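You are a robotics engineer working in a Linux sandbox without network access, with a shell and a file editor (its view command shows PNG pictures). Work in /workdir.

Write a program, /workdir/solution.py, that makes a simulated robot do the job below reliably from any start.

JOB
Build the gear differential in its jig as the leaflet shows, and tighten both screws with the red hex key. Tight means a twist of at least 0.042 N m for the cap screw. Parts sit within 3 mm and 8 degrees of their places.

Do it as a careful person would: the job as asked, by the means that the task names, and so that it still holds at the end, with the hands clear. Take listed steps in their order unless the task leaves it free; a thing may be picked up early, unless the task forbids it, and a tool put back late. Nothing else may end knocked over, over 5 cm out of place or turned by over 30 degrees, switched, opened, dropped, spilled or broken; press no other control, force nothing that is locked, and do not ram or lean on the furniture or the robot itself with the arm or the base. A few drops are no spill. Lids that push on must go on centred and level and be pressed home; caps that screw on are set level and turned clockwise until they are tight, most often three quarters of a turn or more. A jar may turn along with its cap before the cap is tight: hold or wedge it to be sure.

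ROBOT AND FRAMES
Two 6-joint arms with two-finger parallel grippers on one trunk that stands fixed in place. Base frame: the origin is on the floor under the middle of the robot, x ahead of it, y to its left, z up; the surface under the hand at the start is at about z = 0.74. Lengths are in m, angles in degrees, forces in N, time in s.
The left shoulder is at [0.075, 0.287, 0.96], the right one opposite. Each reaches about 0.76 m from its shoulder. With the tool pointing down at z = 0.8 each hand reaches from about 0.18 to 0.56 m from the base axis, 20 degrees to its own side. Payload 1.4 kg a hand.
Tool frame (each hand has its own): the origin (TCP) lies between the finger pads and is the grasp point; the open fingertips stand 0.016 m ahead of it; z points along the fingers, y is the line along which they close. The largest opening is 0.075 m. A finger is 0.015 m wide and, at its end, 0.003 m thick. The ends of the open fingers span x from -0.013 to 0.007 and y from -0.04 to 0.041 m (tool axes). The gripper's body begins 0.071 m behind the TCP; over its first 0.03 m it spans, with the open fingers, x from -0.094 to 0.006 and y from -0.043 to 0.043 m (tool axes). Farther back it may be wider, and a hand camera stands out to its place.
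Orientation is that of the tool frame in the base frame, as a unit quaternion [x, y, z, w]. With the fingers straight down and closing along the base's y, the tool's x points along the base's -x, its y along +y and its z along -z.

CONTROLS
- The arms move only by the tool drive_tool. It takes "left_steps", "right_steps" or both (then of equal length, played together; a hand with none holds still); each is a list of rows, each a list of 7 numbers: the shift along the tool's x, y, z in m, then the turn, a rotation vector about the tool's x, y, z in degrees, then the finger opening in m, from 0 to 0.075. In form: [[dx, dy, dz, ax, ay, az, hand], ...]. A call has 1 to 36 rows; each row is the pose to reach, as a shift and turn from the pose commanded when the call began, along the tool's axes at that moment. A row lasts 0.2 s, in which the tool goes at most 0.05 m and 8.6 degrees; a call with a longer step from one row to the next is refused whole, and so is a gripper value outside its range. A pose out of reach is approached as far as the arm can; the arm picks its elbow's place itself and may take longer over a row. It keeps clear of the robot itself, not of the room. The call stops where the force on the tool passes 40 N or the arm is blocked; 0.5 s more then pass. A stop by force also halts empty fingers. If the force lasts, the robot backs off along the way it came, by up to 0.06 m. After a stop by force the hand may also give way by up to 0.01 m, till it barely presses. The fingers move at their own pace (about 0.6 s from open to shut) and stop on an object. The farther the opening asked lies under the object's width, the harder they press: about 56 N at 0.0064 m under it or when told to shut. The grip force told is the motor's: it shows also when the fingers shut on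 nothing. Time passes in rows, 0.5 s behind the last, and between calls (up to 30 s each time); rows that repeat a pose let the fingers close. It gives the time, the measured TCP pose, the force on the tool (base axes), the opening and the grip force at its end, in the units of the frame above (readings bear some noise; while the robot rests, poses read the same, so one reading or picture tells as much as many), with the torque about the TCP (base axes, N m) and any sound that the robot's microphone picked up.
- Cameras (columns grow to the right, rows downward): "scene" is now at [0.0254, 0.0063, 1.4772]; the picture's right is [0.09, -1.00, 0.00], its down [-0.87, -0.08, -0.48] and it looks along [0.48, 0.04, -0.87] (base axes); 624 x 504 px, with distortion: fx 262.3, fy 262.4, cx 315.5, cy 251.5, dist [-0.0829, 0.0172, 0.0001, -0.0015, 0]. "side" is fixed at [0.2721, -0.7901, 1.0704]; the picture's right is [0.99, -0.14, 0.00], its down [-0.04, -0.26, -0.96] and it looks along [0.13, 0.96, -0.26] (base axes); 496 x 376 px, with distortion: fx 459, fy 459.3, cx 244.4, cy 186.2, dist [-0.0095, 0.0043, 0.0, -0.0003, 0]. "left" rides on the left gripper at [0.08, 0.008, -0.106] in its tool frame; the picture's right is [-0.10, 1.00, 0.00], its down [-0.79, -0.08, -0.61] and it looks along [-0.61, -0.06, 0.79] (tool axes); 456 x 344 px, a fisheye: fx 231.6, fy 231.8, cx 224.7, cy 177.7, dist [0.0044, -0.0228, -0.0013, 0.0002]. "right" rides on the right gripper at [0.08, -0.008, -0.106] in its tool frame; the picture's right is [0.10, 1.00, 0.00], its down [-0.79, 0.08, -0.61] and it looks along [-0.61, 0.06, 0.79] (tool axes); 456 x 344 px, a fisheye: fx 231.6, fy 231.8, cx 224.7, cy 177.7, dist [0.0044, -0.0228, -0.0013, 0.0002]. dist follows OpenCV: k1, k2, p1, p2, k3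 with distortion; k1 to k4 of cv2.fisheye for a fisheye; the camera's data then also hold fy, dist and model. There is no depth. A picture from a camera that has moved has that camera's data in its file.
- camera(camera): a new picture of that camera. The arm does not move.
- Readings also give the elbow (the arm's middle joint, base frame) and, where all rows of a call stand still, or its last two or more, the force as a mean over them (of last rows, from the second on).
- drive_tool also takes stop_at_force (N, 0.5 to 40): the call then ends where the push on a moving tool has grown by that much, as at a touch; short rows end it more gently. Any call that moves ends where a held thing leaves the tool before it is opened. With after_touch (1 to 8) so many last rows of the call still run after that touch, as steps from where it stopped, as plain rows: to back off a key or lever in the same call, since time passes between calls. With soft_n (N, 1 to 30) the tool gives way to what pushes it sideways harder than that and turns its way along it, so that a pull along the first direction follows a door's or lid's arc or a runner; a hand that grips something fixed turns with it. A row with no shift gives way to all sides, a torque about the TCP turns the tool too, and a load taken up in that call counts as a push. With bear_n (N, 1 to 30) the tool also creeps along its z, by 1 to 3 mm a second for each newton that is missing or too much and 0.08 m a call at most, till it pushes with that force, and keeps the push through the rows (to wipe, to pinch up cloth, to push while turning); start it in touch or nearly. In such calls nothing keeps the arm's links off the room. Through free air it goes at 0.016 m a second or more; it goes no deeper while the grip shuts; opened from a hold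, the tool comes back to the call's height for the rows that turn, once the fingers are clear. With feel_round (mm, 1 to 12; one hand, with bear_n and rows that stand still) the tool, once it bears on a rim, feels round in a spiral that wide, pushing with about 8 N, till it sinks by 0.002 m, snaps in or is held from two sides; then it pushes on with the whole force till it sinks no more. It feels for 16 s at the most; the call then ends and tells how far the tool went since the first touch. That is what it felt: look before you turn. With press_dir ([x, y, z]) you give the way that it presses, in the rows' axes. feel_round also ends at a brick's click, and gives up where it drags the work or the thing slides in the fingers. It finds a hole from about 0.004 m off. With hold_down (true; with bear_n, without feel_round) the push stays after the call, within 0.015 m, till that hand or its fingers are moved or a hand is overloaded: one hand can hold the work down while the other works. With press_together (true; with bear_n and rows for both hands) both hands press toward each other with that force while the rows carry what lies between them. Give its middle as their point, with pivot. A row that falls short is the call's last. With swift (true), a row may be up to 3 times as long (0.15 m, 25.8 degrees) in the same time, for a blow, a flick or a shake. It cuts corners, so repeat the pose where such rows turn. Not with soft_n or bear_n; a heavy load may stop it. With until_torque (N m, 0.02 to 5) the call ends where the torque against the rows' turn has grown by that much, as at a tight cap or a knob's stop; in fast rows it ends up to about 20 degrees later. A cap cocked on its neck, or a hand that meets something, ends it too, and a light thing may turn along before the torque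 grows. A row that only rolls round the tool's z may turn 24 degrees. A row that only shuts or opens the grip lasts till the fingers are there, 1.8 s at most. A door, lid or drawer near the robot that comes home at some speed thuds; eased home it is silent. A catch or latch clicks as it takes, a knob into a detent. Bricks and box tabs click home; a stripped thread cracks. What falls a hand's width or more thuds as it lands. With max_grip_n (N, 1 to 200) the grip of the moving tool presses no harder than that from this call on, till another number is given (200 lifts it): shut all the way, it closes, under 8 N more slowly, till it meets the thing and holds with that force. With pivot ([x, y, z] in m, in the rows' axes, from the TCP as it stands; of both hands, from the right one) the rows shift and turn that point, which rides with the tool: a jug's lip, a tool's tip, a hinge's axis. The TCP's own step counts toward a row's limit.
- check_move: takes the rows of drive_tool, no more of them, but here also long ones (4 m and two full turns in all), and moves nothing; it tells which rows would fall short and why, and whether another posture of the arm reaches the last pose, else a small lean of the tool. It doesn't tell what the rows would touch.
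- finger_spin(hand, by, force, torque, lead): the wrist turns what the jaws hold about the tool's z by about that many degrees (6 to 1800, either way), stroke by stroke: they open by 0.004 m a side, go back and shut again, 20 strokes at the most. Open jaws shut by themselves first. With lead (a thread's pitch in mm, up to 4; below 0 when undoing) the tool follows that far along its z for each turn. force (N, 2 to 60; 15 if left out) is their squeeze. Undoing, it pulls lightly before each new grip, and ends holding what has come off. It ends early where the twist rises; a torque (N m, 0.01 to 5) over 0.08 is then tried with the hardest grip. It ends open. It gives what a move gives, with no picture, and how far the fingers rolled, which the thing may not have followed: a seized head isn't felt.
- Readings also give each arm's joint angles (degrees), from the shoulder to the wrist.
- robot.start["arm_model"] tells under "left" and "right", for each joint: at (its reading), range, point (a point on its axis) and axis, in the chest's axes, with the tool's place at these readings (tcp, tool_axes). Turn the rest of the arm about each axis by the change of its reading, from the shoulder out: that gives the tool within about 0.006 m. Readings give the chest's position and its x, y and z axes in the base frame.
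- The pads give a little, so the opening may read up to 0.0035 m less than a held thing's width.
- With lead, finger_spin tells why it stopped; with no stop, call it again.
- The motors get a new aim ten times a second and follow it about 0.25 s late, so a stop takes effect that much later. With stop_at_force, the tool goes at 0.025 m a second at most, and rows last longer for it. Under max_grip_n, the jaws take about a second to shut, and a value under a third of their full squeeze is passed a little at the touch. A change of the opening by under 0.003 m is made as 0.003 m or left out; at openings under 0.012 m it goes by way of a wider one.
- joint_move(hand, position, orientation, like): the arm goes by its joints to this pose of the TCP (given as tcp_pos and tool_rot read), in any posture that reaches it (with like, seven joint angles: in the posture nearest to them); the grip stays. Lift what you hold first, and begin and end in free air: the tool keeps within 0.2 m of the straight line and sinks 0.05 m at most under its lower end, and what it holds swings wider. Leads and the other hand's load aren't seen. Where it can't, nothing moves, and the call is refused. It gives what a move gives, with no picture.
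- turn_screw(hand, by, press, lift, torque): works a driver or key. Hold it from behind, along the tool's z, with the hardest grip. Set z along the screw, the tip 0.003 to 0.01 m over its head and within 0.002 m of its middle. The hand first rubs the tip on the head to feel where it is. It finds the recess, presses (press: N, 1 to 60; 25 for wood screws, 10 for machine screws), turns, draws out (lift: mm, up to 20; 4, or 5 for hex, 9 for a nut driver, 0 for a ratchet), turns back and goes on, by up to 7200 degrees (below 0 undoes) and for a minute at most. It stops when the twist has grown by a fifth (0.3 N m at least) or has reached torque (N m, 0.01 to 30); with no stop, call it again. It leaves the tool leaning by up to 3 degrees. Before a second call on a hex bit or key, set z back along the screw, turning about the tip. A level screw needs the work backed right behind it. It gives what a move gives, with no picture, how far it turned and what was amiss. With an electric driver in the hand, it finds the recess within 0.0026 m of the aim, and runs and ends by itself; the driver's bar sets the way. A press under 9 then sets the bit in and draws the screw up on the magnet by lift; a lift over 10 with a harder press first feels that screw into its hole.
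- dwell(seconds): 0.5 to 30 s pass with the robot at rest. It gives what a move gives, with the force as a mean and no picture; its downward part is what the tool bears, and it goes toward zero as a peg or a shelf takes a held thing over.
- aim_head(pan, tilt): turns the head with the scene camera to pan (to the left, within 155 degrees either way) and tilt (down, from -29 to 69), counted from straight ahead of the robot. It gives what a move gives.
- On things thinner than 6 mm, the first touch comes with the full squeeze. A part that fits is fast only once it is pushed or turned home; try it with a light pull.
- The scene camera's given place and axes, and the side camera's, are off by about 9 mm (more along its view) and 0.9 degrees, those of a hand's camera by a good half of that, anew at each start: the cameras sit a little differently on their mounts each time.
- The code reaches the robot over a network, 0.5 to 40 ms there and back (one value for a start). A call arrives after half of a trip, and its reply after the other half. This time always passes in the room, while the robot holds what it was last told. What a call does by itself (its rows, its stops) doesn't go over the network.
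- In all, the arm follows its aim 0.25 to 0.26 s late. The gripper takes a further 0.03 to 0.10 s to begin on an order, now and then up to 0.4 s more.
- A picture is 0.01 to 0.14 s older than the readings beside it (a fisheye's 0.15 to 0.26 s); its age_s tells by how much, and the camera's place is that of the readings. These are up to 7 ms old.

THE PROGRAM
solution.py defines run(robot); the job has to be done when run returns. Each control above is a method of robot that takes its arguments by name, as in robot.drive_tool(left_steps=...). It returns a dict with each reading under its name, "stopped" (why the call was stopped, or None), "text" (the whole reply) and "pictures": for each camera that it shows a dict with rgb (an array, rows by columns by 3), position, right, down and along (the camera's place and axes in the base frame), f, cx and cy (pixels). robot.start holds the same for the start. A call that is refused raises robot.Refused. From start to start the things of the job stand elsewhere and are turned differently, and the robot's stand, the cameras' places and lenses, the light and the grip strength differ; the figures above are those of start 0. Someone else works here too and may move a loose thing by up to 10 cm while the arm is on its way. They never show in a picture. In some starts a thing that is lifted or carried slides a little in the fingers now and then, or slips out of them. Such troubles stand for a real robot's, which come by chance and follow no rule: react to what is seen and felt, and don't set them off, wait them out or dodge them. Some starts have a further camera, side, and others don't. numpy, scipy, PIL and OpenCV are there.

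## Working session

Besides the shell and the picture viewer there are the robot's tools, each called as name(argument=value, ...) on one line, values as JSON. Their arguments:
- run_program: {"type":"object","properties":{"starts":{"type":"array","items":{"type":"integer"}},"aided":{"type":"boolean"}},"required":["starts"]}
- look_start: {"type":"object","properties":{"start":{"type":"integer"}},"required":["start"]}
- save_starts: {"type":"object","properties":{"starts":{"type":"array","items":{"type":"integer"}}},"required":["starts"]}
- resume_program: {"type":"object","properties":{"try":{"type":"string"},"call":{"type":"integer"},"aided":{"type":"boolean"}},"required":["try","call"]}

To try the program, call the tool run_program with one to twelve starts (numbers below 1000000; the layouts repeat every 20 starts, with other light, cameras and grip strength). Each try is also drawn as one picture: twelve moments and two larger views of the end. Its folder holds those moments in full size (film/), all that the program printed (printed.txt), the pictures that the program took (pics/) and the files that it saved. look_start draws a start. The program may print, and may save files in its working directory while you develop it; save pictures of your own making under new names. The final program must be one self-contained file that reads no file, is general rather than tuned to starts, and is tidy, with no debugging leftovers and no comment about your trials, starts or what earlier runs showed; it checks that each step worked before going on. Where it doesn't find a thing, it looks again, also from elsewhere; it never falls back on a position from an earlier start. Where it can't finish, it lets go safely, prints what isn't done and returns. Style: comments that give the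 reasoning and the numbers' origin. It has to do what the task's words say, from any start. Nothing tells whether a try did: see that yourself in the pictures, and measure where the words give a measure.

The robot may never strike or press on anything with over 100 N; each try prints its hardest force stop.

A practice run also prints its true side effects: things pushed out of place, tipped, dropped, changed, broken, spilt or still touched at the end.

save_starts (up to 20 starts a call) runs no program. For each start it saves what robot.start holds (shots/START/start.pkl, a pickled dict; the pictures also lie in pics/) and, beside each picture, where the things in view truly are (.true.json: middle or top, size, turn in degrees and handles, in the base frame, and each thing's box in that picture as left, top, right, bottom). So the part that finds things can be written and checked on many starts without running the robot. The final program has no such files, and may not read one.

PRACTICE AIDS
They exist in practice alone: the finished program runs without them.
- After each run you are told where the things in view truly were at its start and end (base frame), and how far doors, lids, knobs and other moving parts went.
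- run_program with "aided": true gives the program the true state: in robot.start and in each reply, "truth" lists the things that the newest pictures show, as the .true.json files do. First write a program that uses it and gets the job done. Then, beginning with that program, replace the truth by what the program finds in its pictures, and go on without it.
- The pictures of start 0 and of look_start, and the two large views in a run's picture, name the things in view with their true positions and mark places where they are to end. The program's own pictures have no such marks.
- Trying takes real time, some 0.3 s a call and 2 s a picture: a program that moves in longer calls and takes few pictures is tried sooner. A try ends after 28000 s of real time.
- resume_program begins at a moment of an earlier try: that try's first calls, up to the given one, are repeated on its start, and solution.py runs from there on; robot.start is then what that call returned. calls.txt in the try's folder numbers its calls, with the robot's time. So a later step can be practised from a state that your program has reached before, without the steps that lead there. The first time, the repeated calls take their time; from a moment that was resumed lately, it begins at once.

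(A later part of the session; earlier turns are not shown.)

run_program(starts=[202,204,206,207,209,211,212,213,215,216,217,219], aided=true)

```text
start 202: the program ran to its end; ended at 1841 s after 982 calls; force stops 0; side effects: none; picture: runs/041_start202/film.png
truly, at the start (base frame, m): differential case middle [0.256, 0.288, 0.762], turned 46.0 degrees; sun gear middle [0.347, 0.262, 0.767], turned 3.0 degrees; planet cross middle [0.399, 0.151, 0.758], turned 133.0 degrees; sun gear middle [0.4, 0.225, 0.767], turned -94.0 degrees; gasket middle [0.316, -0.203, 0.758], turned -88.0 degrees; ring gear middle [0.431, -0.202, 0.758], turned 43.0 degrees; hub bearing middle [0.305, -0.273, 0.76], turned -88.0 degrees; drive cup middle [0.236, 0.177, 0.748], turned -96.0 degrees; cap screw middle [0.378, -0.14, 0.749], turned -110.0 degrees; cap screw middle [0.319, -0.322, 0.757], turned 89.0 degrees; red hex key middle [0.419, -0.293, 0.795], turned -88.0 degrees; flange board middle [0.362, -0.246, 0.762], turned -88.0 degrees; gear board middle [0.342, 0.174, 0.759], turned -94.0 degrees; differential jig middle [0.355, -0.03, 0.761], turned -90.0 degrees; differential leaflet middle [0.658, -0.021, 0.873], turned -85.0 degrees
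truly, at the end (base frame, m): differential case middle [0.355, -0.03, 0.791], turned 90.0 degrees; sun gear middle [0.355, -0.03, 0.777], turned -15.0 degrees; planet cross middle [0.355, -0.03, 0.8], turned 44.0 degrees; sun gear middle [0.355, -0.029, 0.823], turned -120.0 degrees; gasket middle [0.355, -0.029, 0.808], turned -90.0 degrees; ring gear middle [0.355, -0.029, 0.819], turned 0.0 degrees; hub bearing middle [0.356, -0.029, 0.821], turned -29.0 degrees; drive cup middle [0.355, -0.029, 0.84], turned 65.0 degrees; cap screw middle [0.355, -0.052, 0.81], turned 108.0 degrees; cap screw middle [0.355, -0.007, 0.815], turned -120.0 degrees; red hex key middle [0.418, -0.292, 0.795], turned -87.0 degrees; flange board middle [0.362, -0.246, 0.762], turned -88.0 degrees; gear board middle [0.342, 0.174, 0.759], turned -94.0 degrees

start 204: the program ran to its end; ended at 1690 s after 1013 calls; force stops 0; side effects: none; picture: runs/041_start204/film.png
truly, at the start (base frame, m): differential case middle [0.435, 0.044, 0.766], turned 11.0 degrees; sun gear middle [0.466, 0.32, 0.759], turned -108.0 degrees; planet cross middle [0.546, 0.165, 0.755], turned -80.0 degrees; sun gear middle [0.548, 0.23, 0.767], turned -90.0 degrees; gasket middle [0.444, -0.2, 0.758], turned -89.0 degrees; ring gear middle [0.565, -0.153, 0.758], turned -15.0 degrees; hub bearing middle [0.432, -0.27, 0.76], turned -89.0 degrees; drive cup middle [0.386, 0.223, 0.748], turned 90.0 degrees; cap screw middle [0.45, -0.157, 0.757], turned 169.0 degrees; cap screw middle [0.514, -0.363, 0.749], turned -110.0 degrees; red hex key middle [0.545, -0.292, 0.795], turned -89.0 degrees; flange board middle [0.49, -0.244, 0.762], turned -89.0 degrees; differential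 jig middle [0.505, -0.03, 0.761], turned -90.0 degrees; gear board middle [0.493, 0.175, 0.759], turned -90.0 degrees
truly, at the end (base frame, m): differential case middle [0.505, -0.03, 0.791], turned -91.0 degrees; sun gear middle [0.505, -0.03, 0.777], turned -141.0 degrees; planet cross middle [0.505, -0.03, 0.8], turned -137.0 degrees; sun gear middle [0.505, -0.03, 0.823], turned -123.0 degrees; gasket middle [0.505, -0.03, 0.808], turned 89.0 degrees; ring gear middle [0.505, -0.03, 0.819], turned -91.0 degrees; hub bearing middle [0.506, -0.03, 0.821], turned -59.0 degrees; drive cup middle [0.506, -0.03, 0.84], turned 88.0 degrees; cap screw middle [0.506, -0.008, 0.815], turned 155.0 degrees; cap screw middle [0.504, -0.052, 0.81], turned -158.0 degrees; red hex key middle [0.545, -0.292, 0.795], turned -75.0 degrees; flange board middle [0.49, -0.244, 0.762], turned -89.0 degrees; gear board middle [0.493, 0.175, 0.759], turned -90.0 degrees

start 206: the program ran to its end; ended at 1795 s after 1116 calls; force stops 0; side effects: none; picture: runs/041_start206/film.png
truly, at the start (base frame, m): differential case middle [0.421, 0.207, 0.766], turned -177.0 degrees; sun gear middle [0.435, 0.484, 0.759], turned -30.0 degrees; planet cross middle [0.414, 0.356, 0.755], turned 26.0 degrees; sun gear middle [0.5, 0.377, 0.767], turned -92.0 degrees; gasket middle [0.416, -0.053, 0.758], turned -93.0 degrees; ring gear middle [0.555, -0.064, 0.758], turned -60.0 degrees; hub bearing middle [0.399, -0.122, 0.76], turned -93.0 degrees; drive cup middle [0.518, 0.431, 0.748], turned -5.0 degrees; cap screw middle [0.545, 0.016, 0.749], turned -79.0 degrees; cap screw middle [0.417, -0.171, 0.757], turned 25.0 degrees; gear board middle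 [0.442, 0.324, 0.759], turned -92.0 degrees; towel tray middle [0.375, -0.695, 0.755], turned -90.0 degrees; red hex key middle [0.511, -0.151, 0.795], turned -93.0 degrees; flange board middle [0.458, -0.1, 0.762], turned -93.0 degrees
truly, at the end (base frame, m): differential case middle [0.455, 0.12, 0.791], turned 89.0 degrees; sun gear middle [0.455, 0.121, 0.777], turned -66.0 degrees; planet cross middle [0.455, 0.12, 0.8], turned -47.0 degrees; sun gear middle [0.455, 0.12, 0.823], turned -107.0 degrees; gasket middle [0.455, 0.12, 0.808], turned -92.0 degrees; ring gear middle [0.455, 0.12, 0.819], turned -1.0 degrees; hub bearing middle [0.455, 0.12, 0.821], turned -94.0 degrees; drive cup middle [0.455, 0.12, 0.84], turned -130.0 degrees; cap screw middle [0.454, 0.098, 0.81], turned 94.0 degrees; cap screw middle [0.455, 0.143, 0.815], turned 22.0 degrees; gear board middle [0.443, 0.324, 0.759], turned -92.0 degrees; towel tray middle [0.375, -0.695, 0.755], turned -90.0 degrees; red hex key middle [0.511, -0.151, 0.795], turned -77.0 degrees; differential jig middle [0.455, 0.12, 0.761], turned -90.0 degrees

start 207: the program ran to its end; ended at 1355 s after 795 calls; force stops 0; side effects: none; picture: runs/041_start207/film.png
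truly, at the start (base frame, m): differential case middle [0.239, 0.197, 0.764], turned -162.0 degrees; sun gear middle [0.373, 0.369, 0.759], turned -118.0 degrees; planet cross middle [0.395, 0.163, 0.757], turned -175.0 degrees; sun gear middle [0.41, 0.285, 0.767], turned -90.0 degrees; gasket middle [0.333, -0.148, 0.758], turned -90.0 degrees; ring gear middle [0.459, -0.157, 0.758], turned 7.0 degrees; hub bearing middle [0.32, -0.218, 0.76], turned -90.0 degrees; drive cup middle [0.319, 0.217, 0.759], turned 0.0 degrees; cap screw middle [0.246, -0.165, 0.749], turned -29.0 degrees; cap screw middle [0.323, -0.338, 0.749], turned -88.0 degrees; red hex key middle [0.433, -0.241, 0.795], turned -90.0 degrees; differential jig middle [0.355, 0.02, 0.761], turned -90.0 degrees; flange board middle [0.378, -0.193, 0.762], turned -90.0 degrees; gear board middle [0.355, 0.23, 0.759], turned -90.0 degrees; differential leaflet middle [0.657, 0.118, 0.873], turned -100.0 degrees
truly, at the end (base frame, m): differential case middle [0.355, 0.02, 0.791], turned -91.0 degrees; sun gear middle [0.355, 0.019, 0.777], turned -166.0 degrees; planet cross middle [0.355, 0.02, 0.8], turned -136.0 degrees; sun gear middle [0.355, 0.02, 0.823], turned -136.0 degrees; gasket middle [0.355, 0.02, 0.808], turned -90.0 degrees; ring gear middle [0.355, 0.02, 0.819], turned 90.0 degrees; hub bearing middle [0.355, 0.02, 0.821], turned -16.0 degrees; drive cup middle [0.354, 0.02, 0.84], turned -119.0 degrees; cap screw middle [0.355, 0.042, 0.815], turned 2.0 degrees; cap screw middle [0.355, -0.002, 0.81], turned 177.0 degrees; red hex key middle [0.433, -0.241, 0.795], turned -90.0 degrees; gear board middle [0.355, 0.23, 0.759], turned -90.0 degrees; flange board middle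 [0.378, -0.193, 0.762], turned -90.0 degrees; towel tray middle [0.275, -0.795, 0.755], turned -90.0 degrees

start 209: the program ran to its end; ended at 1691 s after 1053 calls; force stops 0; side effects: none; picture: runs/041_start209/film.png
truly, at the start (base frame, m): differential case middle [0.451, 0.243, 0.77], turned 177.0 degrees; sun gear middle [0.429, 0.458, 0.759], turned 26.0 degrees; planet cross middle [0.547, 0.288, 0.751], turned 134.0 degrees; sun gear middle [0.516, 0.363, 0.767], turned -98.0 degrees; gasket middle [0.409, -0.063, 0.758], turned -82.0 degrees; ring gear middle [0.553, -0.008, 0.756], turned 63.0 degrees; hub bearing middle [0.406, -0.134, 0.76], turned -82.0 degrees; drive cup middle [0.501, 0.433, 0.751], turned 112.0 degrees; cap screw middle [0.407, -0.187, 0.757], turned -10.0 degrees; gear board middle [0.453, 0.317, 0.759], turned -98.0 degrees; differential jig middle [0.455, 0.12, 0.761], turned -90.0 degrees; towel tray middle [0.375, -0.695, 0.755], turned -90.0 degrees; differential leaflet middle [0.735, 0.198, 0.873], turned -84.0 degrees; red hex key middle [0.521, -0.141, 0.795], turned -82.0 degrees; flange board middle [0.46, -0.101, 0.762], turned -82.0 degrees
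truly, at the end (base frame, m): differential case middle [0.455, 0.12, 0.791], turned 89.0 degrees; sun gear middle [0.455, 0.12, 0.777], turned 23.0 degrees; planet cross middle [0.455, 0.12, 0.8], turned -136.0 degrees; sun gear middle [0.455, 0.12, 0.823], turned -142.0 degrees; gasket middle [0.455, 0.12, 0.808], turned -91.0 degrees; ring gear middle [0.455, 0.12, 0.819], turned 89.0 degrees; hub bearing middle [0.455, 0.12, 0.821], turned -83.0 degrees; drive cup middle [0.455, 0.12, 0.84], turned -93.0 degrees; cap screw middle [0.454, 0.098, 0.81], turned 172.0 degrees; cap screw middle [0.455, 0.142, 0.815], turned -24.0 degrees; gear board middle [0.453, 0.317, 0.759], turned -98.0 degrees; towel tray middle [0.375, -0.695, 0.755], turned -90.0 degrees; red hex key middle [0.52, -0.141, 0.795], turned -82.0 degrees; flange board middle [0.46, -0.101, 0.762], turned -82.0 degrees; differential jig middle [0.455, 0.12, 0.761], turned -90.0 degrees

start 211: the program ran to its end; ended at 1305 s after 754 calls; force stops 0; side effects: none; picture: runs/041_start211/film.png
truly, at the start (base frame, m): differential case middle [0.302, 0.193, 0.77], turned 41.0 degrees; sun gear middle [0.311, 0.279, 0.759], turned 84.0 degrees; planet cross middle [0.386, 0.173, 0.755], turned 20.0 degrees; sun gear middle [0.41, 0.235, 0.767], turned -90.0 degrees; gasket middle [0.321, -0.2, 0.758], turned -89.0 degrees; ring gear middle [0.459, -0.165, 0.757], turned 76.0 degrees; hub bearing middle [0.309, -0.27, 0.76], turned -89.0 degrees; drive cup middle [0.323, 0.072, 0.748], turned -179.0 degrees; red hex key middle [0.422, -0.291, 0.795], turned -89.0 degrees; flange board middle [0.367, -0.244, 0.762], turned -89.0 degrees; differential jig middle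 [0.355, -0.03, 0.761], turned -90.0 degrees; gear board middle [0.355, 0.18, 0.759], turned -90.0 degrees; differential leaflet middle [0.68, -0.005, 0.873], turned -106.0 degrees
truly, at the end (base frame, m): differential case middle [0.355, -0.03, 0.791], turned 90.0 degrees; sun gear middle [0.355, -0.03, 0.777], turned 99.0 degrees; planet cross middle [0.355, -0.03, 0.8], turned 45.0 degrees; sun gear middle [0.355, -0.03, 0.823], turned 179.0 degrees; gasket middle [0.355, -0.03, 0.808], turned -90.0 degrees; ring gear middle [0.355, -0.03, 0.819], turned 90.0 degrees; hub bearing middle [0.355, -0.03, 0.821], turned 1.0 degrees; drive cup middle [0.356, -0.03, 0.84], turned -177.0 degrees; red hex key middle [0.423, -0.292, 0.795], turned -90.0 degrees; flange board middle [0.367, -0.244, 0.762], turned -89.0 degrees; gear board middle [0.355, 0.18, 0.759], turned -90.0 degrees

start 212: the program ran to its end; ended at 1510 s after 899 calls; force stops 0; side effects: none; picture: runs/041_start212/film.png
truly, at the start (base frame, m): differential case middle [0.339, 0.074, 0.77], turned 24.0 degrees; sun gear middle [0.395, 0.23, 0.75], turned -179.0 degrees; planet cross middle [0.504, 0.03, 0.751], turned 136.0 degrees; sun gear middle [0.473, 0.173, 0.767], turned -93.0 degrees; gasket middle [0.36, -0.245, 0.758], turned -90.0 degrees; ring gear middle [0.307, -0.395, 0.755], turned -133.0 degrees; hub bearing middle [0.347, -0.315, 0.76], turned -90.0 degrees; drive cup middle [0.459, 0.239, 0.751], turned -111.0 degrees; cap screw middle [0.511, -0.317, 0.749], turned -53.0 degrees; cap screw middle [0.392, -0.408, 0.749], turned -157.0 degrees; red hex key middle [0.46, -0.338, 0.795], turned -90.0 degrees; flange board middle [0.405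, -0.29, 0.762], turned -90.0 degrees; differential jig middle [0.405, -0.08, 0.761], turned -90.0 degrees; gear board middle [0.415, 0.121, 0.759], turned -93.0 degrees; differential leaflet middle [0.725, -0.153, 0.873], turned -72.0 degrees
truly, at the end (base frame, m): differential case middle [0.405, -0.08, 0.791], turned 90.0 degrees; sun gear middle [0.405, -0.08, 0.777], turned 59.0 degrees; planet cross middle [0.405, -0.08, 0.8], turned 45.0 degrees; sun gear middle [0.405, -0.08, 0.823], turned -120.0 degrees; gasket middle [0.405, -0.08, 0.808], turned -90.0 degrees; ring gear middle [0.405, -0.081, 0.819], turned -90.0 degrees; hub bearing middle [0.406, -0.08, 0.821], turned -29.0 degrees; drive cup middle [0.405, -0.08, 0.84], turned -149.0 degrees; cap screw middle [0.405, -0.102, 0.81], turned -156.0 degrees; cap screw middle [0.405, -0.058, 0.815], turned -17.0 degrees; red hex key middle [0.46, -0.337, 0.795], turned -90.0 degrees; flange board middle [0.405, -0.29, 0.762], turned -90.0 degrees; gear board middle [0.415, 0.12, 0.759], turned -93.0 degrees; differential jig middle [0.405, -0.08, 0.761], turned -90.0 degrees

start 213: the program ran to its end; ended at 1708 s after 984 calls; force stops 0; side effects: none; picture: runs/041_start213/film.png
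truly, at the start (base frame, m): differential case middle [0.229, 0.267, 0.762], turned -95.0 degrees; sun gear middle [0.321, 0.251, 0.767], turned -110.0 degrees; planet cross middle [0.381, 0.085, 0.751], turned 65.0 degrees; sun gear middle [0.401, 0.233, 0.767], turned -92.0 degrees; gasket middle [0.291, -0.18, 0.758], turned -88.0 degrees; ring gear middle [0.397, -0.141, 0.758], turned -78.0 degrees; hub bearing middle [0.281, -0.251, 0.76], turned -88.0 degrees; drive cup middle [0.458, 0.278, 0.751], turned -44.0 degrees; cap screw middle [0.265, -0.316, 0.757], turned -145.0 degrees; red hex key middle [0.395, -0.269, 0.795], turned -88.0 degrees; flange board middle [0.338, -0.224, 0.762], turned -88.0 degrees; differential jig middle [0.355, -0.03, 0.761], turned -90.0 degrees; gear board middle [0.345, 0.179, 0.759], turned -92.0 degrees; differential leaflet middle [0.651, -0.046, 0.873], turned -103.0 degrees
truly, at the end (base frame, m): differential case middle [0.355, -0.03, 0.791], turned -92.0 degrees; sun gear middle [0.355, -0.03, 0.777], turned -96.0 degrees; planet cross middle [0.355, -0.03, 0.8], turned -46.0 degrees; sun gear middle [0.355, -0.03, 0.823], turned 178.0 degrees; gasket middle [0.355, -0.03, 0.808], turned -92.0 degrees; ring gear middle [0.355, -0.03, 0.819], turned -2.0 degrees; hub bearing middle [0.355, -0.03, 0.821], turned -76.0 degrees; drive cup middle [0.355, -0.03, 0.84], turned 1.0 degrees; cap screw middle [0.354, -0.052, 0.81], turned 52.0 degrees; cap screw middle [0.356, -0.008, 0.815], turned -128.0 degrees; red hex key middle [0.396, -0.269, 0.795], turned -87.0 degrees; flange board middle [0.338, -0.224, 0.762], turned -88.0 degrees; gear board middle [0.345, 0.179, 0.759], turned -92.0 degrees

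start 215: the program ran to its end; ended at 1651 s after 902 calls; force stops 0; side effects: none; picture: runs/041_start215/film.png
truly, at the start (base frame, m): differential case middle [0.214, 0.202, 0.766], turned -94.0 degrees; sun gear middle [0.325, 0.289, 0.749], turned 14.0 degrees; planet cross middle [0.425, 0.082, 0.751], turned 116.0 degrees; sun gear middle [0.41, 0.235, 0.767], turned -90.0 degrees; gasket middle [0.321, -0.193, 0.758], turned -90.0 degrees; ring gear middle [0.431, -0.164, 0.758], turned 40.0 degrees; hub bearing middle [0.308, -0.263, 0.76], turned -90.0 degrees; drive cup middle [0.386, 0.195, 0.759], turned 178.0 degrees; red hex key middle [0.421, -0.285, 0.795], turned -90.0 degrees; flange board middle [0.366, -0.237, 0.762], turned -90.0 degrees; differential jig middle [0.355, -0.03, 0.761], turned -90.0 degrees; gear board middle [0.355, 0.18, 0.759], turned -90.0 degrees; differential leaflet middle [0.669, 0.015, 0.873], turned -97.0 degrees
truly, at the end (base frame, m): differential case middle [0.355, -0.03, 0.791], turned -90.0 degrees; sun gear middle [0.354, -0.031, 0.777], turned -99.0 degrees; planet cross middle [0.355, -0.03, 0.8], turned 45.0 degrees; sun gear middle [0.355, -0.03, 0.823], turned -150.0 degrees; gasket middle [0.355, -0.03, 0.808], turned -90.0 degrees; ring gear middle [0.355, -0.03, 0.819], turned 0.0 degrees; hub bearing middle [0.355, -0.031, 0.821], turned -29.0 degrees; drive cup middle [0.355, -0.03, 0.84], turned 95.0 degrees; cap screw middle [0.355, -0.008, 0.815], turned -99.0 degrees; cap screw middle [0.355, -0.053, 0.81], turned -165.0 degrees; red hex key middle [0.421, -0.285, 0.795], turned -89.0 degrees; flange board middle [0.366, -0.237, 0.762], turned -90.0 degrees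; gear board middle [0.355, 0.18, 0.759], turned -90.0 degrees

start 216: the program ran to its end; ended at 1881 s after 1158 calls; force stops 0; side effects: none; picture: runs/041_start216/film.png
truly, at the start (base frame, m): differential case middle [0.305, 0.209, 0.77], turned -152.0 degrees; sun gear middle [0.382, 0.433, 0.759], turned -131.0 degrees; planet cross middle [0.262, 0.288, 0.748], turned 3.0 degrees; sun gear middle [0.422, 0.357, 0.767], turned -85.0 degrees; gasket middle [0.31, -0.095, 0.758], turned -90.0 degrees; ring gear middle [0.464, -0.035, 0.755], turned -19.0 degrees; hub bearing middle [0.297, -0.165, 0.76], turned -90.0 degrees; drive cup middle [0.391, 0.172, 0.751], turned 127.0 degrees; cap screw middle [0.281, -0.208, 0.757], turned 58.0 degrees; red hex key middle [0.41, -0.188, 0.795], turned -90.0 degrees; flange board middle [0.355, -0.14, 0.762], turned -90.0 degrees; differential jig middle [0.355, 0.07, 0.761], turned -90.0 degrees; gear board middle [0.371, 0.298, 0.759], turned -85.0 degrees; differential leaflet middle [0.647, 0.026, 0.873], turned -85.0 degrees
truly, at the end (base frame, m): differential case middle [0.355, 0.07, 0.791], turned -90.0 degrees; sun gear middle [0.355, 0.069, 0.777], turned 178.0 degrees; planet cross middle [0.355, 0.069, 0.8], turned 45.0 degrees; sun gear middle [0.355, 0.07, 0.823], turned -123.0 degrees; gasket middle [0.355, 0.07, 0.808], turned -180.0 degrees; ring gear middle [0.355, 0.07, 0.819], turned 0.0 degrees; hub bearing middle [0.355, 0.07, 0.821], turned -15.0 degrees; drive cup middle [0.355, 0.07, 0.84], turned 106.0 degrees; cap screw middle [0.355, 0.048, 0.81], turned 154.0 degrees; cap screw middle [0.355, 0.092, 0.815], turned 88.0 degrees; gear board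 middle [0.371, 0.298, 0.759], turned -85.0 degrees; red hex key middle [0.409, -0.188, 0.795], turned -90.0 degrees; flange board middle [0.355, -0.14, 0.762], turned -90.0 degrees; towel tray middle [0.275, -0.745, 0.755], turned -90.0 degrees; differential jig middle [0.355, 0.07, 0.761], turned -90.0 degrees

start 217: the program ran to its end; ended at 2250 s after 1409 calls; force stops 1, the hardest at 40 N; side effects: dif key is still touched; picture: runs/041_start217/film.png
truly, at the start (base frame, m): differential case middle [0.239, 0.16, 0.764], turned -159.0 degrees; sun gear middle [0.281, 0.382, 0.759], turned 119.0 degrees; planet cross middle [0.46, 0.183, 0.749], turned 4.0 degrees; sun gear middle [0.41, 0.285, 0.767], turned -90.0 degrees; gasket middle [0.31, -0.145, 0.758], turned -90.0 degrees; ring gear middle [0.383, -0.086, 0.756], turned -4.0 degrees; hub bearing middle [0.297, -0.215, 0.76], turned -90.0 degrees; drive cup middle [0.322, 0.148, 0.759], turned -165.0 degrees; cap screw middle [0.434, -0.234, 0.757], turned -126.0 degrees; cap screw middle [0.376, -0.313, 0.749], turned 109.0 degrees; red hex key middle [0.41, -0.238, 0.795], turned -90.0 degrees; flange board middle [0.355, -0.19, 0.762], turned -90.0 degrees; differential jig middle [0.355, 0.02, 0.761], turned -90.0 degrees; gear board middle [0.355, 0.23, 0.759], turned -90.0 degrees; differential leaflet middle [0.635, -0.021, 0.873], turned -94.0 degrees
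truly, at the end (base frame, m): differential case middle [0.355, 0.019, 0.791], turned -90.0 degrees; sun gear middle [0.355, 0.019, 0.777], turned 56.0 degrees; planet cross middle [0.356, 0.019, 0.8], turned -45.0 degrees; sun gear middle [0.356, 0.019, 0.823], turned -117.0 degrees; gasket middle [0.355, 0.019, 0.808], turned -90.0 degrees; ring gear middle [0.355, 0.019, 0.819], turned 0.0 degrees; hub bearing middle [0.297, -0.215, 0.76], turned -90.0 degrees; drive cup middle [0.322, 0.148, 0.759], turned -165.0 degrees; cap screw middle [0.355, 0.042, 0.815], turned -172.0 degrees; cap screw middle [0.355, -0.003, 0.811], turned -65.0 degrees; red hex key middle [0.356, -0.003, 0.869], turned -44.0 degrees; differential jig middle [0.355, 0.02, 0.761], turned -90.0 degrees; flange board middle [0.355, -0.19, 0.762], turned -90.0 degrees; gear board middle [0.355, 0.23, 0.759], turned -90.0 degrees; differential leaflet middle [0.635, -0.021, 0.873], turned -94.0 degrees

start 219: the program ran to its end; ended at 1424 s after 824 calls; force stops 0; side effects: none; picture: runs/041_start219/film.png
truly, at the start (base frame, m): differential case middle [0.259, 0.27, 0.77], turned -31.0 degrees; sun gear middle [0.36, 0.36, 0.767], turned 87.0 degrees; planet cross middle [0.391, 0.24, 0.755], turned 105.0 degrees; sun gear middle [0.407, 0.316, 0.767], turned -102.0 degrees; gasket middle [0.281, -0.082, 0.758], turned -91.0 degrees; ring gear middle [0.373, -0.047, 0.758], turned -97.0 degrees; hub bearing middle [0.267, -0.152, 0.76], turned -91.0 degrees; drive cup middle [0.304, 0.166, 0.748], turned -17.0 degrees; cap screw middle [0.456, -0.145, 0.749], turned 72.0 degrees; cap screw middle [0.354, -0.289, 0.749], turned 167.0 degrees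; red hex key middle [0.38, -0.176, 0.795], turned -91.0 degrees; flange board middle [0.326, -0.128, 0.762], turned -91.0 degrees; gear board middle [0.341, 0.274, 0.759], turned -102.0 degrees; differential jig middle [0.355, 0.07, 0.761], turned -90.0 degrees; differential leaflet middle [0.667, 0.061, 0.873], turned -77.0 degrees
truly, at the end (base frame, m): differential case middle [0.355, 0.07, 0.791], turned -90.0 degrees; sun gear middle [0.355, 0.069, 0.777], turned 58.0 degrees; planet cross middle [0.354, 0.07, 0.8], turned 45.0 degrees; sun gear middle [0.355, 0.07, 0.823], turned -151.0 degrees; gasket middle [0.355, 0.07, 0.808], turned -90.0 degrees; ring gear middle [0.355, 0.07, 0.819], turned 0.0 degrees; hub bearing middle [0.355, 0.07, 0.821], turned 164.0 degrees; drive cup middle [0.355, 0.069, 0.84], turned 138.0 degrees; cap screw middle [0.355, 0.092, 0.815], turned 145.0 degrees; cap screw middle [0.355, 0.048, 0.81], turned 55.0 degrees; gear board middle [0.341, 0.274, 0.759], turned -102.0 degrees; red hex key middle [0.381, -0.177, 0.795], turned -90.0 degrees; flange board middle [0.326, -0.128, 0.762], turned -91.0 degrees; towel tray middle [0.275, -0.745, 0.755], turned -90.0 degrees; differential jig middle [0.355, 0.07, 0.761], turned -90.0 degrees
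```

```bash
cd /workdir && python3 t53.py 041; for s in 202 204 206 207 209 211 212 213 215 216 217 219; do echo "== $s: $(grep -E 'CHECKPOINT' runs/041_start$s/out.txt | awk '{for(i=1;i<=NF;i++) if($i=="t") {printf "%s:%d ", substr($3,1,3), $(i+1)-p; p=$(i+1)}}')"; grep -E "trying again|SKIPPED|STUCK" runs/041_start$s/out.txt | cut -c1-110; done; python3 ks.py 041_start217 | cut -c1-150 | head -100
```

```text
202 r5 n 15 hit 0.87 badhover 0.00 z 0.0 hit 0.00 | land miss [-0.8  0.3] [0.8 0.2] entry [-0.  -0.1] rdz -0.6
204 r50 n 28 hit 0.68 badhover 0.04 z 3.5 hit 0.00 | land miss [ 0.1 -0. ] [0.4 0.9] entry [-0.1  0.1] rdz -1.0
206 l60 n 33 hit 0.61 badhover 0.12 z 3.1 hit 0.75 | land miss [-0.  0.] [0.3 0.4] entry [0.1 0. ] rdz -1.1
207 r10 n 15 hit 0.87 badhover 0.00 z 0.0 hit 0.00 | land miss [-0.3 -0.2] [0.2 0.6] entry [0.1 0. ] rdz -0.8
209 l60 n 27 hit 0.70 badhover 0.15 z 2.7 hit 0.50 | land miss [-0.2 -0.3] [0.7 0.9] entry [0.1 0.1] rdz -0.3
211 r10 n 15 hit 0.87 badhover 0.20 z 4.0 hit 0.67 | land miss [-0.1 -0.2] [0. 0.] entry [0.2 0.1] rdz -0.2
212 r10 n 22 hit 0.59 badhover 0.09 z 2.8 hit 1.00 | land miss [-0.2  0. ] [0.6 0.9] entry [-0.2  0.1] rdz -0.7
213 r10 n 19 hit 0.68 badhover 0.11 z 2.2 hit 0.50 | land miss [-0.2  0.1] [0.2 0.5] entry [ 0. -0.] rdz -0.6
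215 r5 n 19 hit 0.68 badhover 0.00 z 0.0 hit 0.00 | land miss [-0.4 -0.4] [0.7 0.6] entry [ 0. -0.] rdz -1.4
216 r20 n 25 hit 0.52 badhover 0.96 z -0.1 hit 0.54 | land miss [1.8 1.1] [0. 0.] entry [-0.1  0.1] rdz -1.8
217 r10 n 25 hit 0.36 badhover 0.72 z 1.2 hit 0.17 | land miss [-2.1 -2.1] [0. 0.] entry [-0.1 -0.1] rdz -1.5
219 r20 n 15 hit 0.87 badhover 0.07 z 3.8 hit 1.00 | land miss [ 0.1 -0.7] [0.6 0.5] entry [-0.2 -0.1] rdz -1.0
== 202: sto:58 cas:99 low:70 cro:82 upp:61 gas:74 rin:73 fir:70 sec:89 sec:436 key:35 bea:72 cup:610 
stopped in row 5 (right hand): the arm was blocked; the commanded pose is now the measured one; trying again
stopped in row 5 (right hand): the arm was blocked; the commanded pose is now the measured one; trying again
the right arm fell short; trying again
== 204: sto:58 cas:160 low:81 cro:66 upp:56 gas:68 rin:211 fir:86 sec:73 sec:582 key:31 bea:64 cup:139 
stopped in row 9 (right hand): the held thing left the tool; the commanded pose is now the measured one; tryin
== 206: sto:57 cas:169 low:57 cro:83 upp:51 gas:80 rin:137 fir:79 sec:104 sec:713 key:62 bea:86 cup:105 
== 207: sto:144 cas:139 low:63 cro:65 upp:55 gas:80 rin:82 fir:67 sec:71 sec:400 key:29 bea:66 cup:82 
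== 209: sto:57 cas:97 low:70 cro:114 upp:61 gas:70 rin:213 fir:84 sec:77 sec:619 key:45 bea:92 cup:78 
== 211: sto:58 cas:110 low:61 cro:68 upp:66 gas:71 rin:65 fir:74 sec:66 sec:436 key:28 bea:65 cup:125 
== 212: sto:60 cas:96 low:67 cro:140 upp:60 gas:72 rin:77 fir:110 sec:96 sec:552 key:34 bea:60 cup:72 
== 213: sto:59 cas:168 low:82 cro:174 upp:57 gas:98 rin:91 fir:136 sec:111 sec:521 key:43 bea:72 cup:84 
stopped in row 7 (left hand): the held thing left the tool; the commanded pose is now the measured one; trying
the grip on the cross failed; trying again
== 215: sto:58 cas:355 low:66 cro:68 upp:60 gas:70 rin:121 fir:107 sec:70 sec:462 key:43 bea:65 cup:91 
the ring is no longer where it was; trying again
== 216: sto:58 cas:118 low:55 cro:93 upp:55 gas:132 rin:150 fir:88 sec:88 sec:822 key:46 bea:95 cup:67 
stopped in row 15 (left hand): the held thing left the tool; the commanded pose is now the measured one; tryin
== 217: sto:57 cas:120 low:84 cro:72 upp:149 gas:79 rin:111 fir:801 sec:92 
stopped in row 9 (left hand): the held thing left the tool; the commanded pose is now the measured one; trying
the right arm can't reach there; trying again
stopped in row 3 (left hand): the force on the tool passed its limit at 40 N (the readings are from after the 
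the first screw does not go in; trying again
== 219: sto:60 cas:108 low:53 cro:81 upp:54 gas:72 rin:88 fir:116 sec:84 sec:439 key:40 bea:94 cup:122 
plan key right 3.74 [ 12. 26. 107. 45. -10. -74.] [ 12. 25. 106. 47. -10. -74.] 0.029 bend 94 92 lean 10 [ 0. 0. -4.] to [ 397. -2
observed [-0.3 0.1 1.3 0.5 0.1 0.5] at point [-0.3 -0.2 1.3]
observed [-0.7 0.1 0.1 -0. 0.2 -0.5] at point [-0.6 0.1 0.1]
sweep second screw right [496. 316.]
1 a500/499 t-1.2 s-0.0,-1.6 hv-0.1,0.1,2.8 rd-2.2,-4.0,-0.8 OFF -2.1,-3.7,0.5 |   c15/106/0 r74/-41/1
2 a500/502 t-0.7 s0.0,0.0 hv-0.2,-1.6,1.6 rd-1.3,-3.6,-1.3 OFF -0.8,-3.5,0.1 |   c15/106/0 r73/-38/0
3 a500/502 t-0.6 s0.0,-0.5 hv0.2,-0.5,0.6 rd-1.2,-0.5,-3.5 OFF -0.6,-0.1,-2.3 | 0.4,-0.8,0.2 lag 0.3 c14/-78/0 r75/138/1
4 a496/499 t-0.8 s-0.2,-0.2 hv-1.8,-1.7,2.4 rd-6.9,-7.8,-9.3 OFF -6.6,-7.6,-8.1 |   c14/-79/0 r71/-41/2
5 a496/495 t-0.8 s-0.2,-0.2 hv0.3,0.1,1.7 rd-0.8,-0.2,-3.6 OFF -0.6,-0.2,-2.4 | 0.7,-0.4,0.2 lag 0.2 c14/105/0 r74/137/1
6 a498/499 t-1.1 s-0.5,-0.2 hv1.0,1.7,1.5 rd-1.0,1.7,-1.3 OFF 0.1,1.2,-0.1 |   c14/105/0 r74/-41/1
7 a498/499 t-1.1 s-0.5,-0.2 hv1.1,0.8,1.3 rd0.3,-1.1,-1.5 OFF 0.9,-0.7,-0.1 |   c14/105/0 r72/-41/0
8 a498/498 t-1.2 s-0.5,-0.2 hv0.6,0.5,2.1 rd-1.9,-0.1,-3.6 OFF -0.7,-0.6,-2.5 | 0.1,0.1,-0.4 lag 0.4 c14/-71/0 r72/137/1
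9 a496/496 t-1.4 s-0.5,-0.2 hv0.1,0.6,0.2 rd-2.0,0.3,-4.1 OFF -0.7,-0.6,-2.5 | 0.1,0.2,0.6 lag 0.5 c13/108/0 r73/137/1
10 a496/497 t-1.7 s-0.8,-0.5 hv-1.2,-1.1,0.5 rd-3.1,-2.2,-1.5 OFF -1.6,-2.3,0.0 |   c13/108/0 r72/-43/1
11 a496/499 t-1.7 s-0.8,-0.5 hv-2.2,-1.9,0.0 rd-4.3,-2.3,-1.5 OFF -2.8,-2.8,-0.1 |   c13/108/0 r73/-41/1
12 a496/498 t-1.7 s-0.8,-0.5 hv0.6,0.6,1.6 rd-1.7,-0.4,-3.6 OFF -0.5,-0.7,-2.5 | 0.0,-0.2,0.1 lag 0.5 c13/-72/0 r72/138/1
13 a494/494 t-2.0 s-0.5,-0.8 hv-0.6,0.6,0.8 rd-1.8,-0.7,-4.1 OFF -0.7,-0.7,-2.5 | 0.6,-0.1,0.3 lag 0.4 c13/112/0 r73/138/2
14 a496/497 t-2.3 s-0.8,-0.8 hv-1.6,-1.9,-0.4 rd-2.7,-2.4,-1.9 OFF -1.8,-2.2,-0.1 |   c13/111/0 r74/-44/1
15 a496/496 t-2.3 s-0.8,-0.8 hv0.8,0.8,1.1 rd-0.0,-0.0,-1.7 OFF 0.9,0.2,-0.0 |   c13/111/0 r71/-44/2
16 a496/498 t-2.4 s-0.8,-0.8 hv0.5,0.8,1.6 rd-0.9,-0.2,-1.3 OFF -0.6,1.0,-0.1 |   c13/111/0 r72/-42/1
17 a496/497 t-2.4 s-0.8,-0.8 hv0.7,-0.2,2.0 rd-1.9,-2.6,-1.3 OFF -0.9,-2.7,-0.0 |   c13/111/0 r71/-43/1
18 a496/498 t-2.4 s-0.8,-0.8 hv-1.7,-1.4,-0.1 rd-2.9,-2.0,-1.5 OFF -1.9,-2.1,-0.0 |   c13/111/0 r71/-42/1
19 a496/499 t-2.4 s-0.8,-0.8 hv-1.4,-1.2,1.6 rd-2.3,-2.2,-1.4 OFF -1.1,-2.2,-0.0 |   c13/111/0 r70/-41/2
20 a496/496 t-2.4 s-0.8,-0.8 hv-0.4,-0.5,-0.3 rd-1.6,-1.0,-3.7 OFF -0.6,-0.8,-2.3 | 0.4,-0.1,0.1 lag 0.4 c12/-66/0 r72/139/2
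21 a496/498 t-2.6 s-0.8,-0.8 hv-0.8,-1.7,1.1 rd-2.1,-3.5,-1.6 OFF -2.1,-2.4,-0.0 |   c12/-66/0 r70/-42/2
22 a496/497 t-2.6 s-0.8,-0.8 hv-0.6,-0.7,3.1 rd-1.8,-2.4,-1.5 OFF -0.8,-2.5,-0.0 |   c12/-66/0 r71/-43/1
23 a496/498 t-2.7 s-0.8,-0.8 hv0.2,0.3,1.4 rd-1.1,-1.8,-3.7 OFF -0.6,-0.8,-2.5 | 0.2,-0.4,-0.2 lag 0.4 c12/113/0 r71/138/3
24 a494/495 t-2.9 s-0.8,-0.8 hv0.4,0.4,1.3 rd-1.4,-1.6,-3.9 OFF -0.7,-0.9,-2.4 | 0.2,0.0,0.1 lag 0.4 c11/-65/0 r70/137/1
25 a496/499 t-3.2 s-0.8,-0.8 hv0.4,0.7,1.4 rd-0.6,0.3,-1.4 OFF 1.3,0.4,-0.2 |   c11/-65/0 r69/-41/1
DEV ABORT
```

```bash
cd /workdir && seg(){ awk -v a="$2" -v b="$3" '$0~"CHECKPOINT "a{on=1;next} $0~"CHECKPOINT "b{on=0} on' runs/041_start$1/out.txt; }; echo 217; seg 217 ring "first screw" | grep -vE "^ look|settle|pose|relocate|spot|twist|touch|watch" | cut -c1-190 | head -70; echo; echo 202;  seg 202 bearing cup | grep -vE "^ look|settle|pose|spot|twist|touch|watch|relocate" | cut -c1-200 | head -40
```

```text
217
route right 47 -0.5 [0.025 0.025]
plan first screw right 0.76 [ 9. 45. 90. 45.  0. 12.] [ 52.  54.  58.  67.  -1. -35.] 0.023 bend 76 44 lean 0 [ 0.  0. 13.] to [342.  38. 806.] tilt 0
gripped 0.0055 [-1.7 -1.1 -1.4  0.3 -0.7 -0.2]
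in hand 0.0055 [-1.7  0.  -1.4 -0.   0.7 -0.2]
route right 47 -2.0 [0.008 0.016]
   show -70 [20, 15] 20
   seen 0.00 [-0.2  0.9  0.5 -0.1  0.  -0.1]
   seen 0.00 [-0.5  1.1  0.8 -0.5 -0.1 -0.1]
   seen 0.00 [-0.6  1.7  1.1 -0.2 -0.1 -0.1]
   observed [  3.2   1.1   0.4   4.  -10.6   0.1] at point [2.2 0.8 1.2]
the right arm can't reach there; trying again
   set down [-2.4 -3.1 -1.2 -0.8  0.7 -0. ]
  THING first screw found 0.99 [265.8 -44.6 742.3] tilt 81 yaw 29 | truth [-0.8 -0.4  0.7] tilt 83 yaw -170
plan first screw left 6.93 [-58.  64.  60.  66.   3.  -6.] [-47.  23. 161. -75. -13.  -9.] 0.023 bend 46 148 lean 70 [ 0.   0.  15.1] to [342.  38. 808.] tilt 0
  [465 drive_tool] stopped in row 3 (left hand): the force on the tool passed its limit at 40 N (the readings are from after the  | left joints allow a turn about the tool's z of: [120.0, -1
  THING first screw found 0.97 [265.5 -44.5 742.7] tilt 84 yaw -55 | truth [-0.5 -0.5  0.3] tilt 83 yaw -170
plan first screw right 6.92 [ 33.  33. 124.  25. -45. -89.] [ 69.  52.  78.  57.  39. -76.] 0.023 bend 110 64 lean 40 [ 3.5  0.  15.1] to [342.  38. 808.] tilt 0
route right 47 -3.4 [0.018 0.018]
gripped 0.0055 [-2.6 -1.7 -0.5  0.   0.1  0.4]
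in hand 0.0055 [-0.6  0.2 -1.8  0.1 -2.7  0. ]
route right 47 -1.3 [0.025 0.016]
   show 50 [12, 4] 12
   seen 0.54 [ 0.1  0.2  0.1 -0.  -0.   0. ]
   observed [ 0.1 -0.  -0.3  0.  -0.   0. ] at point [ 0.1 -0.  -0.3]
   hover 0 [-0.7  0.6 11.3  0.2 -1.   3.6]
 down [ 0.9 -0.1 10.5 -0.3 -1.3  0.4] [-0.4 -0.3  2.2]
   show 50 [12, 3] 12
   seen 0.00 [-0.3  1.   0.6 -0.1  0.2 -0.2]
   seen 0.00 [-0.1  0.6  0.3 -0.1  0.  -0.1]
   seen 0.68 [-0.8  9.1 17.   0.3  1.2  0. ]
   observed [-0.4  0.5  9.8  0.2  0.8  0. ] at point [-0.3  0.4  9.8]
   hover 1 [-0.   0.9 13.2 -0.4 -0.5  2.6]
 down [-0.3  1.  12.7  0.2 -1.5  0.3] [-1.4  1.4  2.6]
   hover 2 [-0.3  0.7 11.7 -0.4 -1.2  3.5]
 down [ 0.3  0.2 11.1 -0.3 -1.7  0.3] [-0.6  1.8  2.7]
   hover 3 [ 0.1 -0.  11.6  0.1 -0.1  4.4]
 down [-0.1 -0.1 10.9 -0.  -1.1  0.3] [-1.7  2.4  3.1]
   hover 4 [-0.   0.3 11.2 -0.2 -0.2  1.4]
 down [ 0.2 -0.5 11.   0.1 -1.4  0.2] [-0.9  3.4  3. ]
   hover 5 [-0.2  0.9 11.4  0.1 -0.   2.7]
 down [ 0.7  0.4 10.8 -0.1 -1.1  0.2] [-1.6  0.4  2.8]
   hover 6 [-1.9  0.9 11.5 -0.6 -0.5  5.1]
 down [-0.5 -0.3 11.1 -0.4 -1.5  0.2] [0.  2.6 2.6]
   hover 7 [ 0.8 -0.  11.5 -0.5 -0.1  4.5]
 down [ 1.1 -0.8 11.  -0.4 -1.3  0.3] [-1.7  1.3  2.3]
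   show 50 [12, 3] 12
   seen 0.59 [ 1.5 -3.4 -7.6 -0.6 -0.4  0. ]
   observed [ 0.4 -0.1 -4.1 -0.3 -0.2 -0. ] at point [ 0.4 -0.1 -4.1]
glide off right [ 0.28  -0.803  1.55  -3.6    0.654 -0.578] None t: 1125.6

   hover 8 [ 0.7  6.6 10.3  1.2 -1.6  3.1]
 down [ 1.4  7.8  7.   1.6 -1.9  0.9] [-0.5  3.3  1.8]
glide off right [ 0.248 -0.235  0.759 -3.319 -0.103  0.05 ] None t: 1156.1

   hover 9 [-0.5  8.2 11.1  1.9 -0.5  0.9]
glide off right [ 0.334 -0.576  0.205 -2.615  0.402 -0.081] None t: 1184.5

 down [ 0.7  9.4  5.5  2.6 -1.4  0.5] [1.5 3.9 1.8]
glide off right [ 0.292 -0.095  0.759 -2.892 -0.341 -0.601] None t: 1186.4

   hover 10 [ 1.8  7.  11.7  1.7 -0.1  1.8]
 down [ 4.4  8.6  7.2  1.8 -2.   0.6] [-0.1  5.8  2.4]
glide off right [ 0.173 -0.283  0.813 -3.317  0.066 -0.048] None t: 1216.7

   hover 11 [ 0.6  7.7 11.   1.4 -0.7  2. ]
 down [ 1.6  8.8  6.8  2.1 -1.3  0.4] [-0.3  1.9  0.9]
glide off right [ 0.238 -0.318  0.704 -2.936 -0.348 -0.667] None t: 1246.8

   hover 12 [ 0.9  7.3 11.6  2.  -0.3  0.6]
glide off right [ 0.494 -0.621  0.143 -2.552  0.639 -0.186] None t: 1275.0

202
     lying cup [1.459 0.258] -8 0
     lying cup [1.47  0.259] -7 0
  THING cup found 0.80 [235.9 177.9 748. ] tilt 90 yaw 83 | truth [ 0.1 -0.9  0. ] tilt 88 yaw -96
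plan cup right 13.09 [ 58.  71.  47.  61. -24.  66.] [59. 58. 72. 65. -2.  1.] 0.025 bend 34 58 lean 70 [-3.   0.  12.4] to [255.  29. 750.] tilt 95
gripped 0.0148 [-0.1  1.1  2.6 -0.5 -1.9  0.1]
in hand 0.0148 [-0.9 -0.   2.2 -0.2  1.8 -0.3]
   rest 14.4 [255.  30. 749.] [-0.5 -0.9 -0.1]
   rest 13.3 [252.  31. 749.] [-0.2 -1.  -0.1]
   rest 15.9 [256. -89. 749.] [-0.5  0.9 -0.1]
   rest 13.5 [252. -69. 749.] [-0.2 -1.  -0.1]
   rest 12.5 [476. -89. 749.] [-0.5  0.9 -0.1]
   rest 12.1 [468. -69. 749.] [ 0.2 -1.  -0.1]
   rest 29 [250. 180. 748.] [-1.   0.1 -0. ]
   set down [-1.4 -0.5 -2.4 -0.5 -0.5  0.4]
     lying cup [1.617 0.057] 102 0
     lying cup [1.62  0.062] 103 0
     lying cup [1.577 0.101] 102 0
  THING cup found 0.78 [466.4 -82.9 748. ] tilt 90 yaw -168 | truth [ 1.6 -0.1  0. ] tilt 90 yaw 10
plan cup right 5.28 [ 15.  55.  83.  43. -21.  95.] [ 40.  19. 158. -67.  -6.   1.] 0.032 bend 69 144 lean 70 [-0.  -0.  12.4] to [358. -26. 829.] tilt 0
gripped 0.0149 [ 0.  -0.3  0.1 -0.9 -0.2 -0.3]
in hand 0.0149 [-0.1  0.3 -0.   0.2  0.2 -0.4]
   hover 0 [ 0.4  0.3 15.8 -0.3  0.2 -0.6]
 down [-0.5  0.   4.2 -0.3  0.4  0.3] [0.6 0.6 1.1]
   home [ 1.1  1.   0.2  0.  -0.  -0. ] [ 1.   1.5 -0.7]
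   rest 14.8 [245.  10. 748.] [0.5 0.9 0.1]
   rest 9.9 [248.   9. 748.] [0.2 1.  0.1]
   rest 10.6 [248. -91. 748.] [0.2 1.  0.1]
   rest 11.1 [244. -71. 748.] [ 0.5 -0.9  0.1]
   set down [ 1.1  0.4 -1.3  0.  -0.1 -0.1]
     lying cup [0.057 0.252] 80 1
     lying cup [0.055 0.252] 80 1
     lying cup [0.063 0.448] 79 1
  THING cup found 0.80 [247.2  16.6 748. ] tilt 90 yaw 170 | truth [ 0.8 -0.6  0. ] tilt 90 yaw 170
plan cup right 5.68 [ 65.  62.  67.  70.   8. -10.] [ 39.  20. 158. -68.  -7.   1.] 0.032 bend 53 144 lean 70 [-3.  -0.  12.4] to [358. -25. 829.] tilt 0
gripped 0.0149 [-0.2  0.8  0.6 -0.2 -0.  -0.4]
in hand 0.0149 [ 0.4 -0.1  0.8  0.1 -0.6 -0.2]
   hover 0 [ 0.6  0.4 15.6 -0.  -0.3 -1.5]
 down [-1.  -0.3  4.4 -0.3  0.   0.1] [ 0.8 -0.7  1.2]
   home [ 0.7  1.4  0.2 -0.2 -0.3  0.1] [-0.5 -1.4  2.3]
   rest 17.5 [245.  11. 748.] [0.5 0.9 0.1]
```

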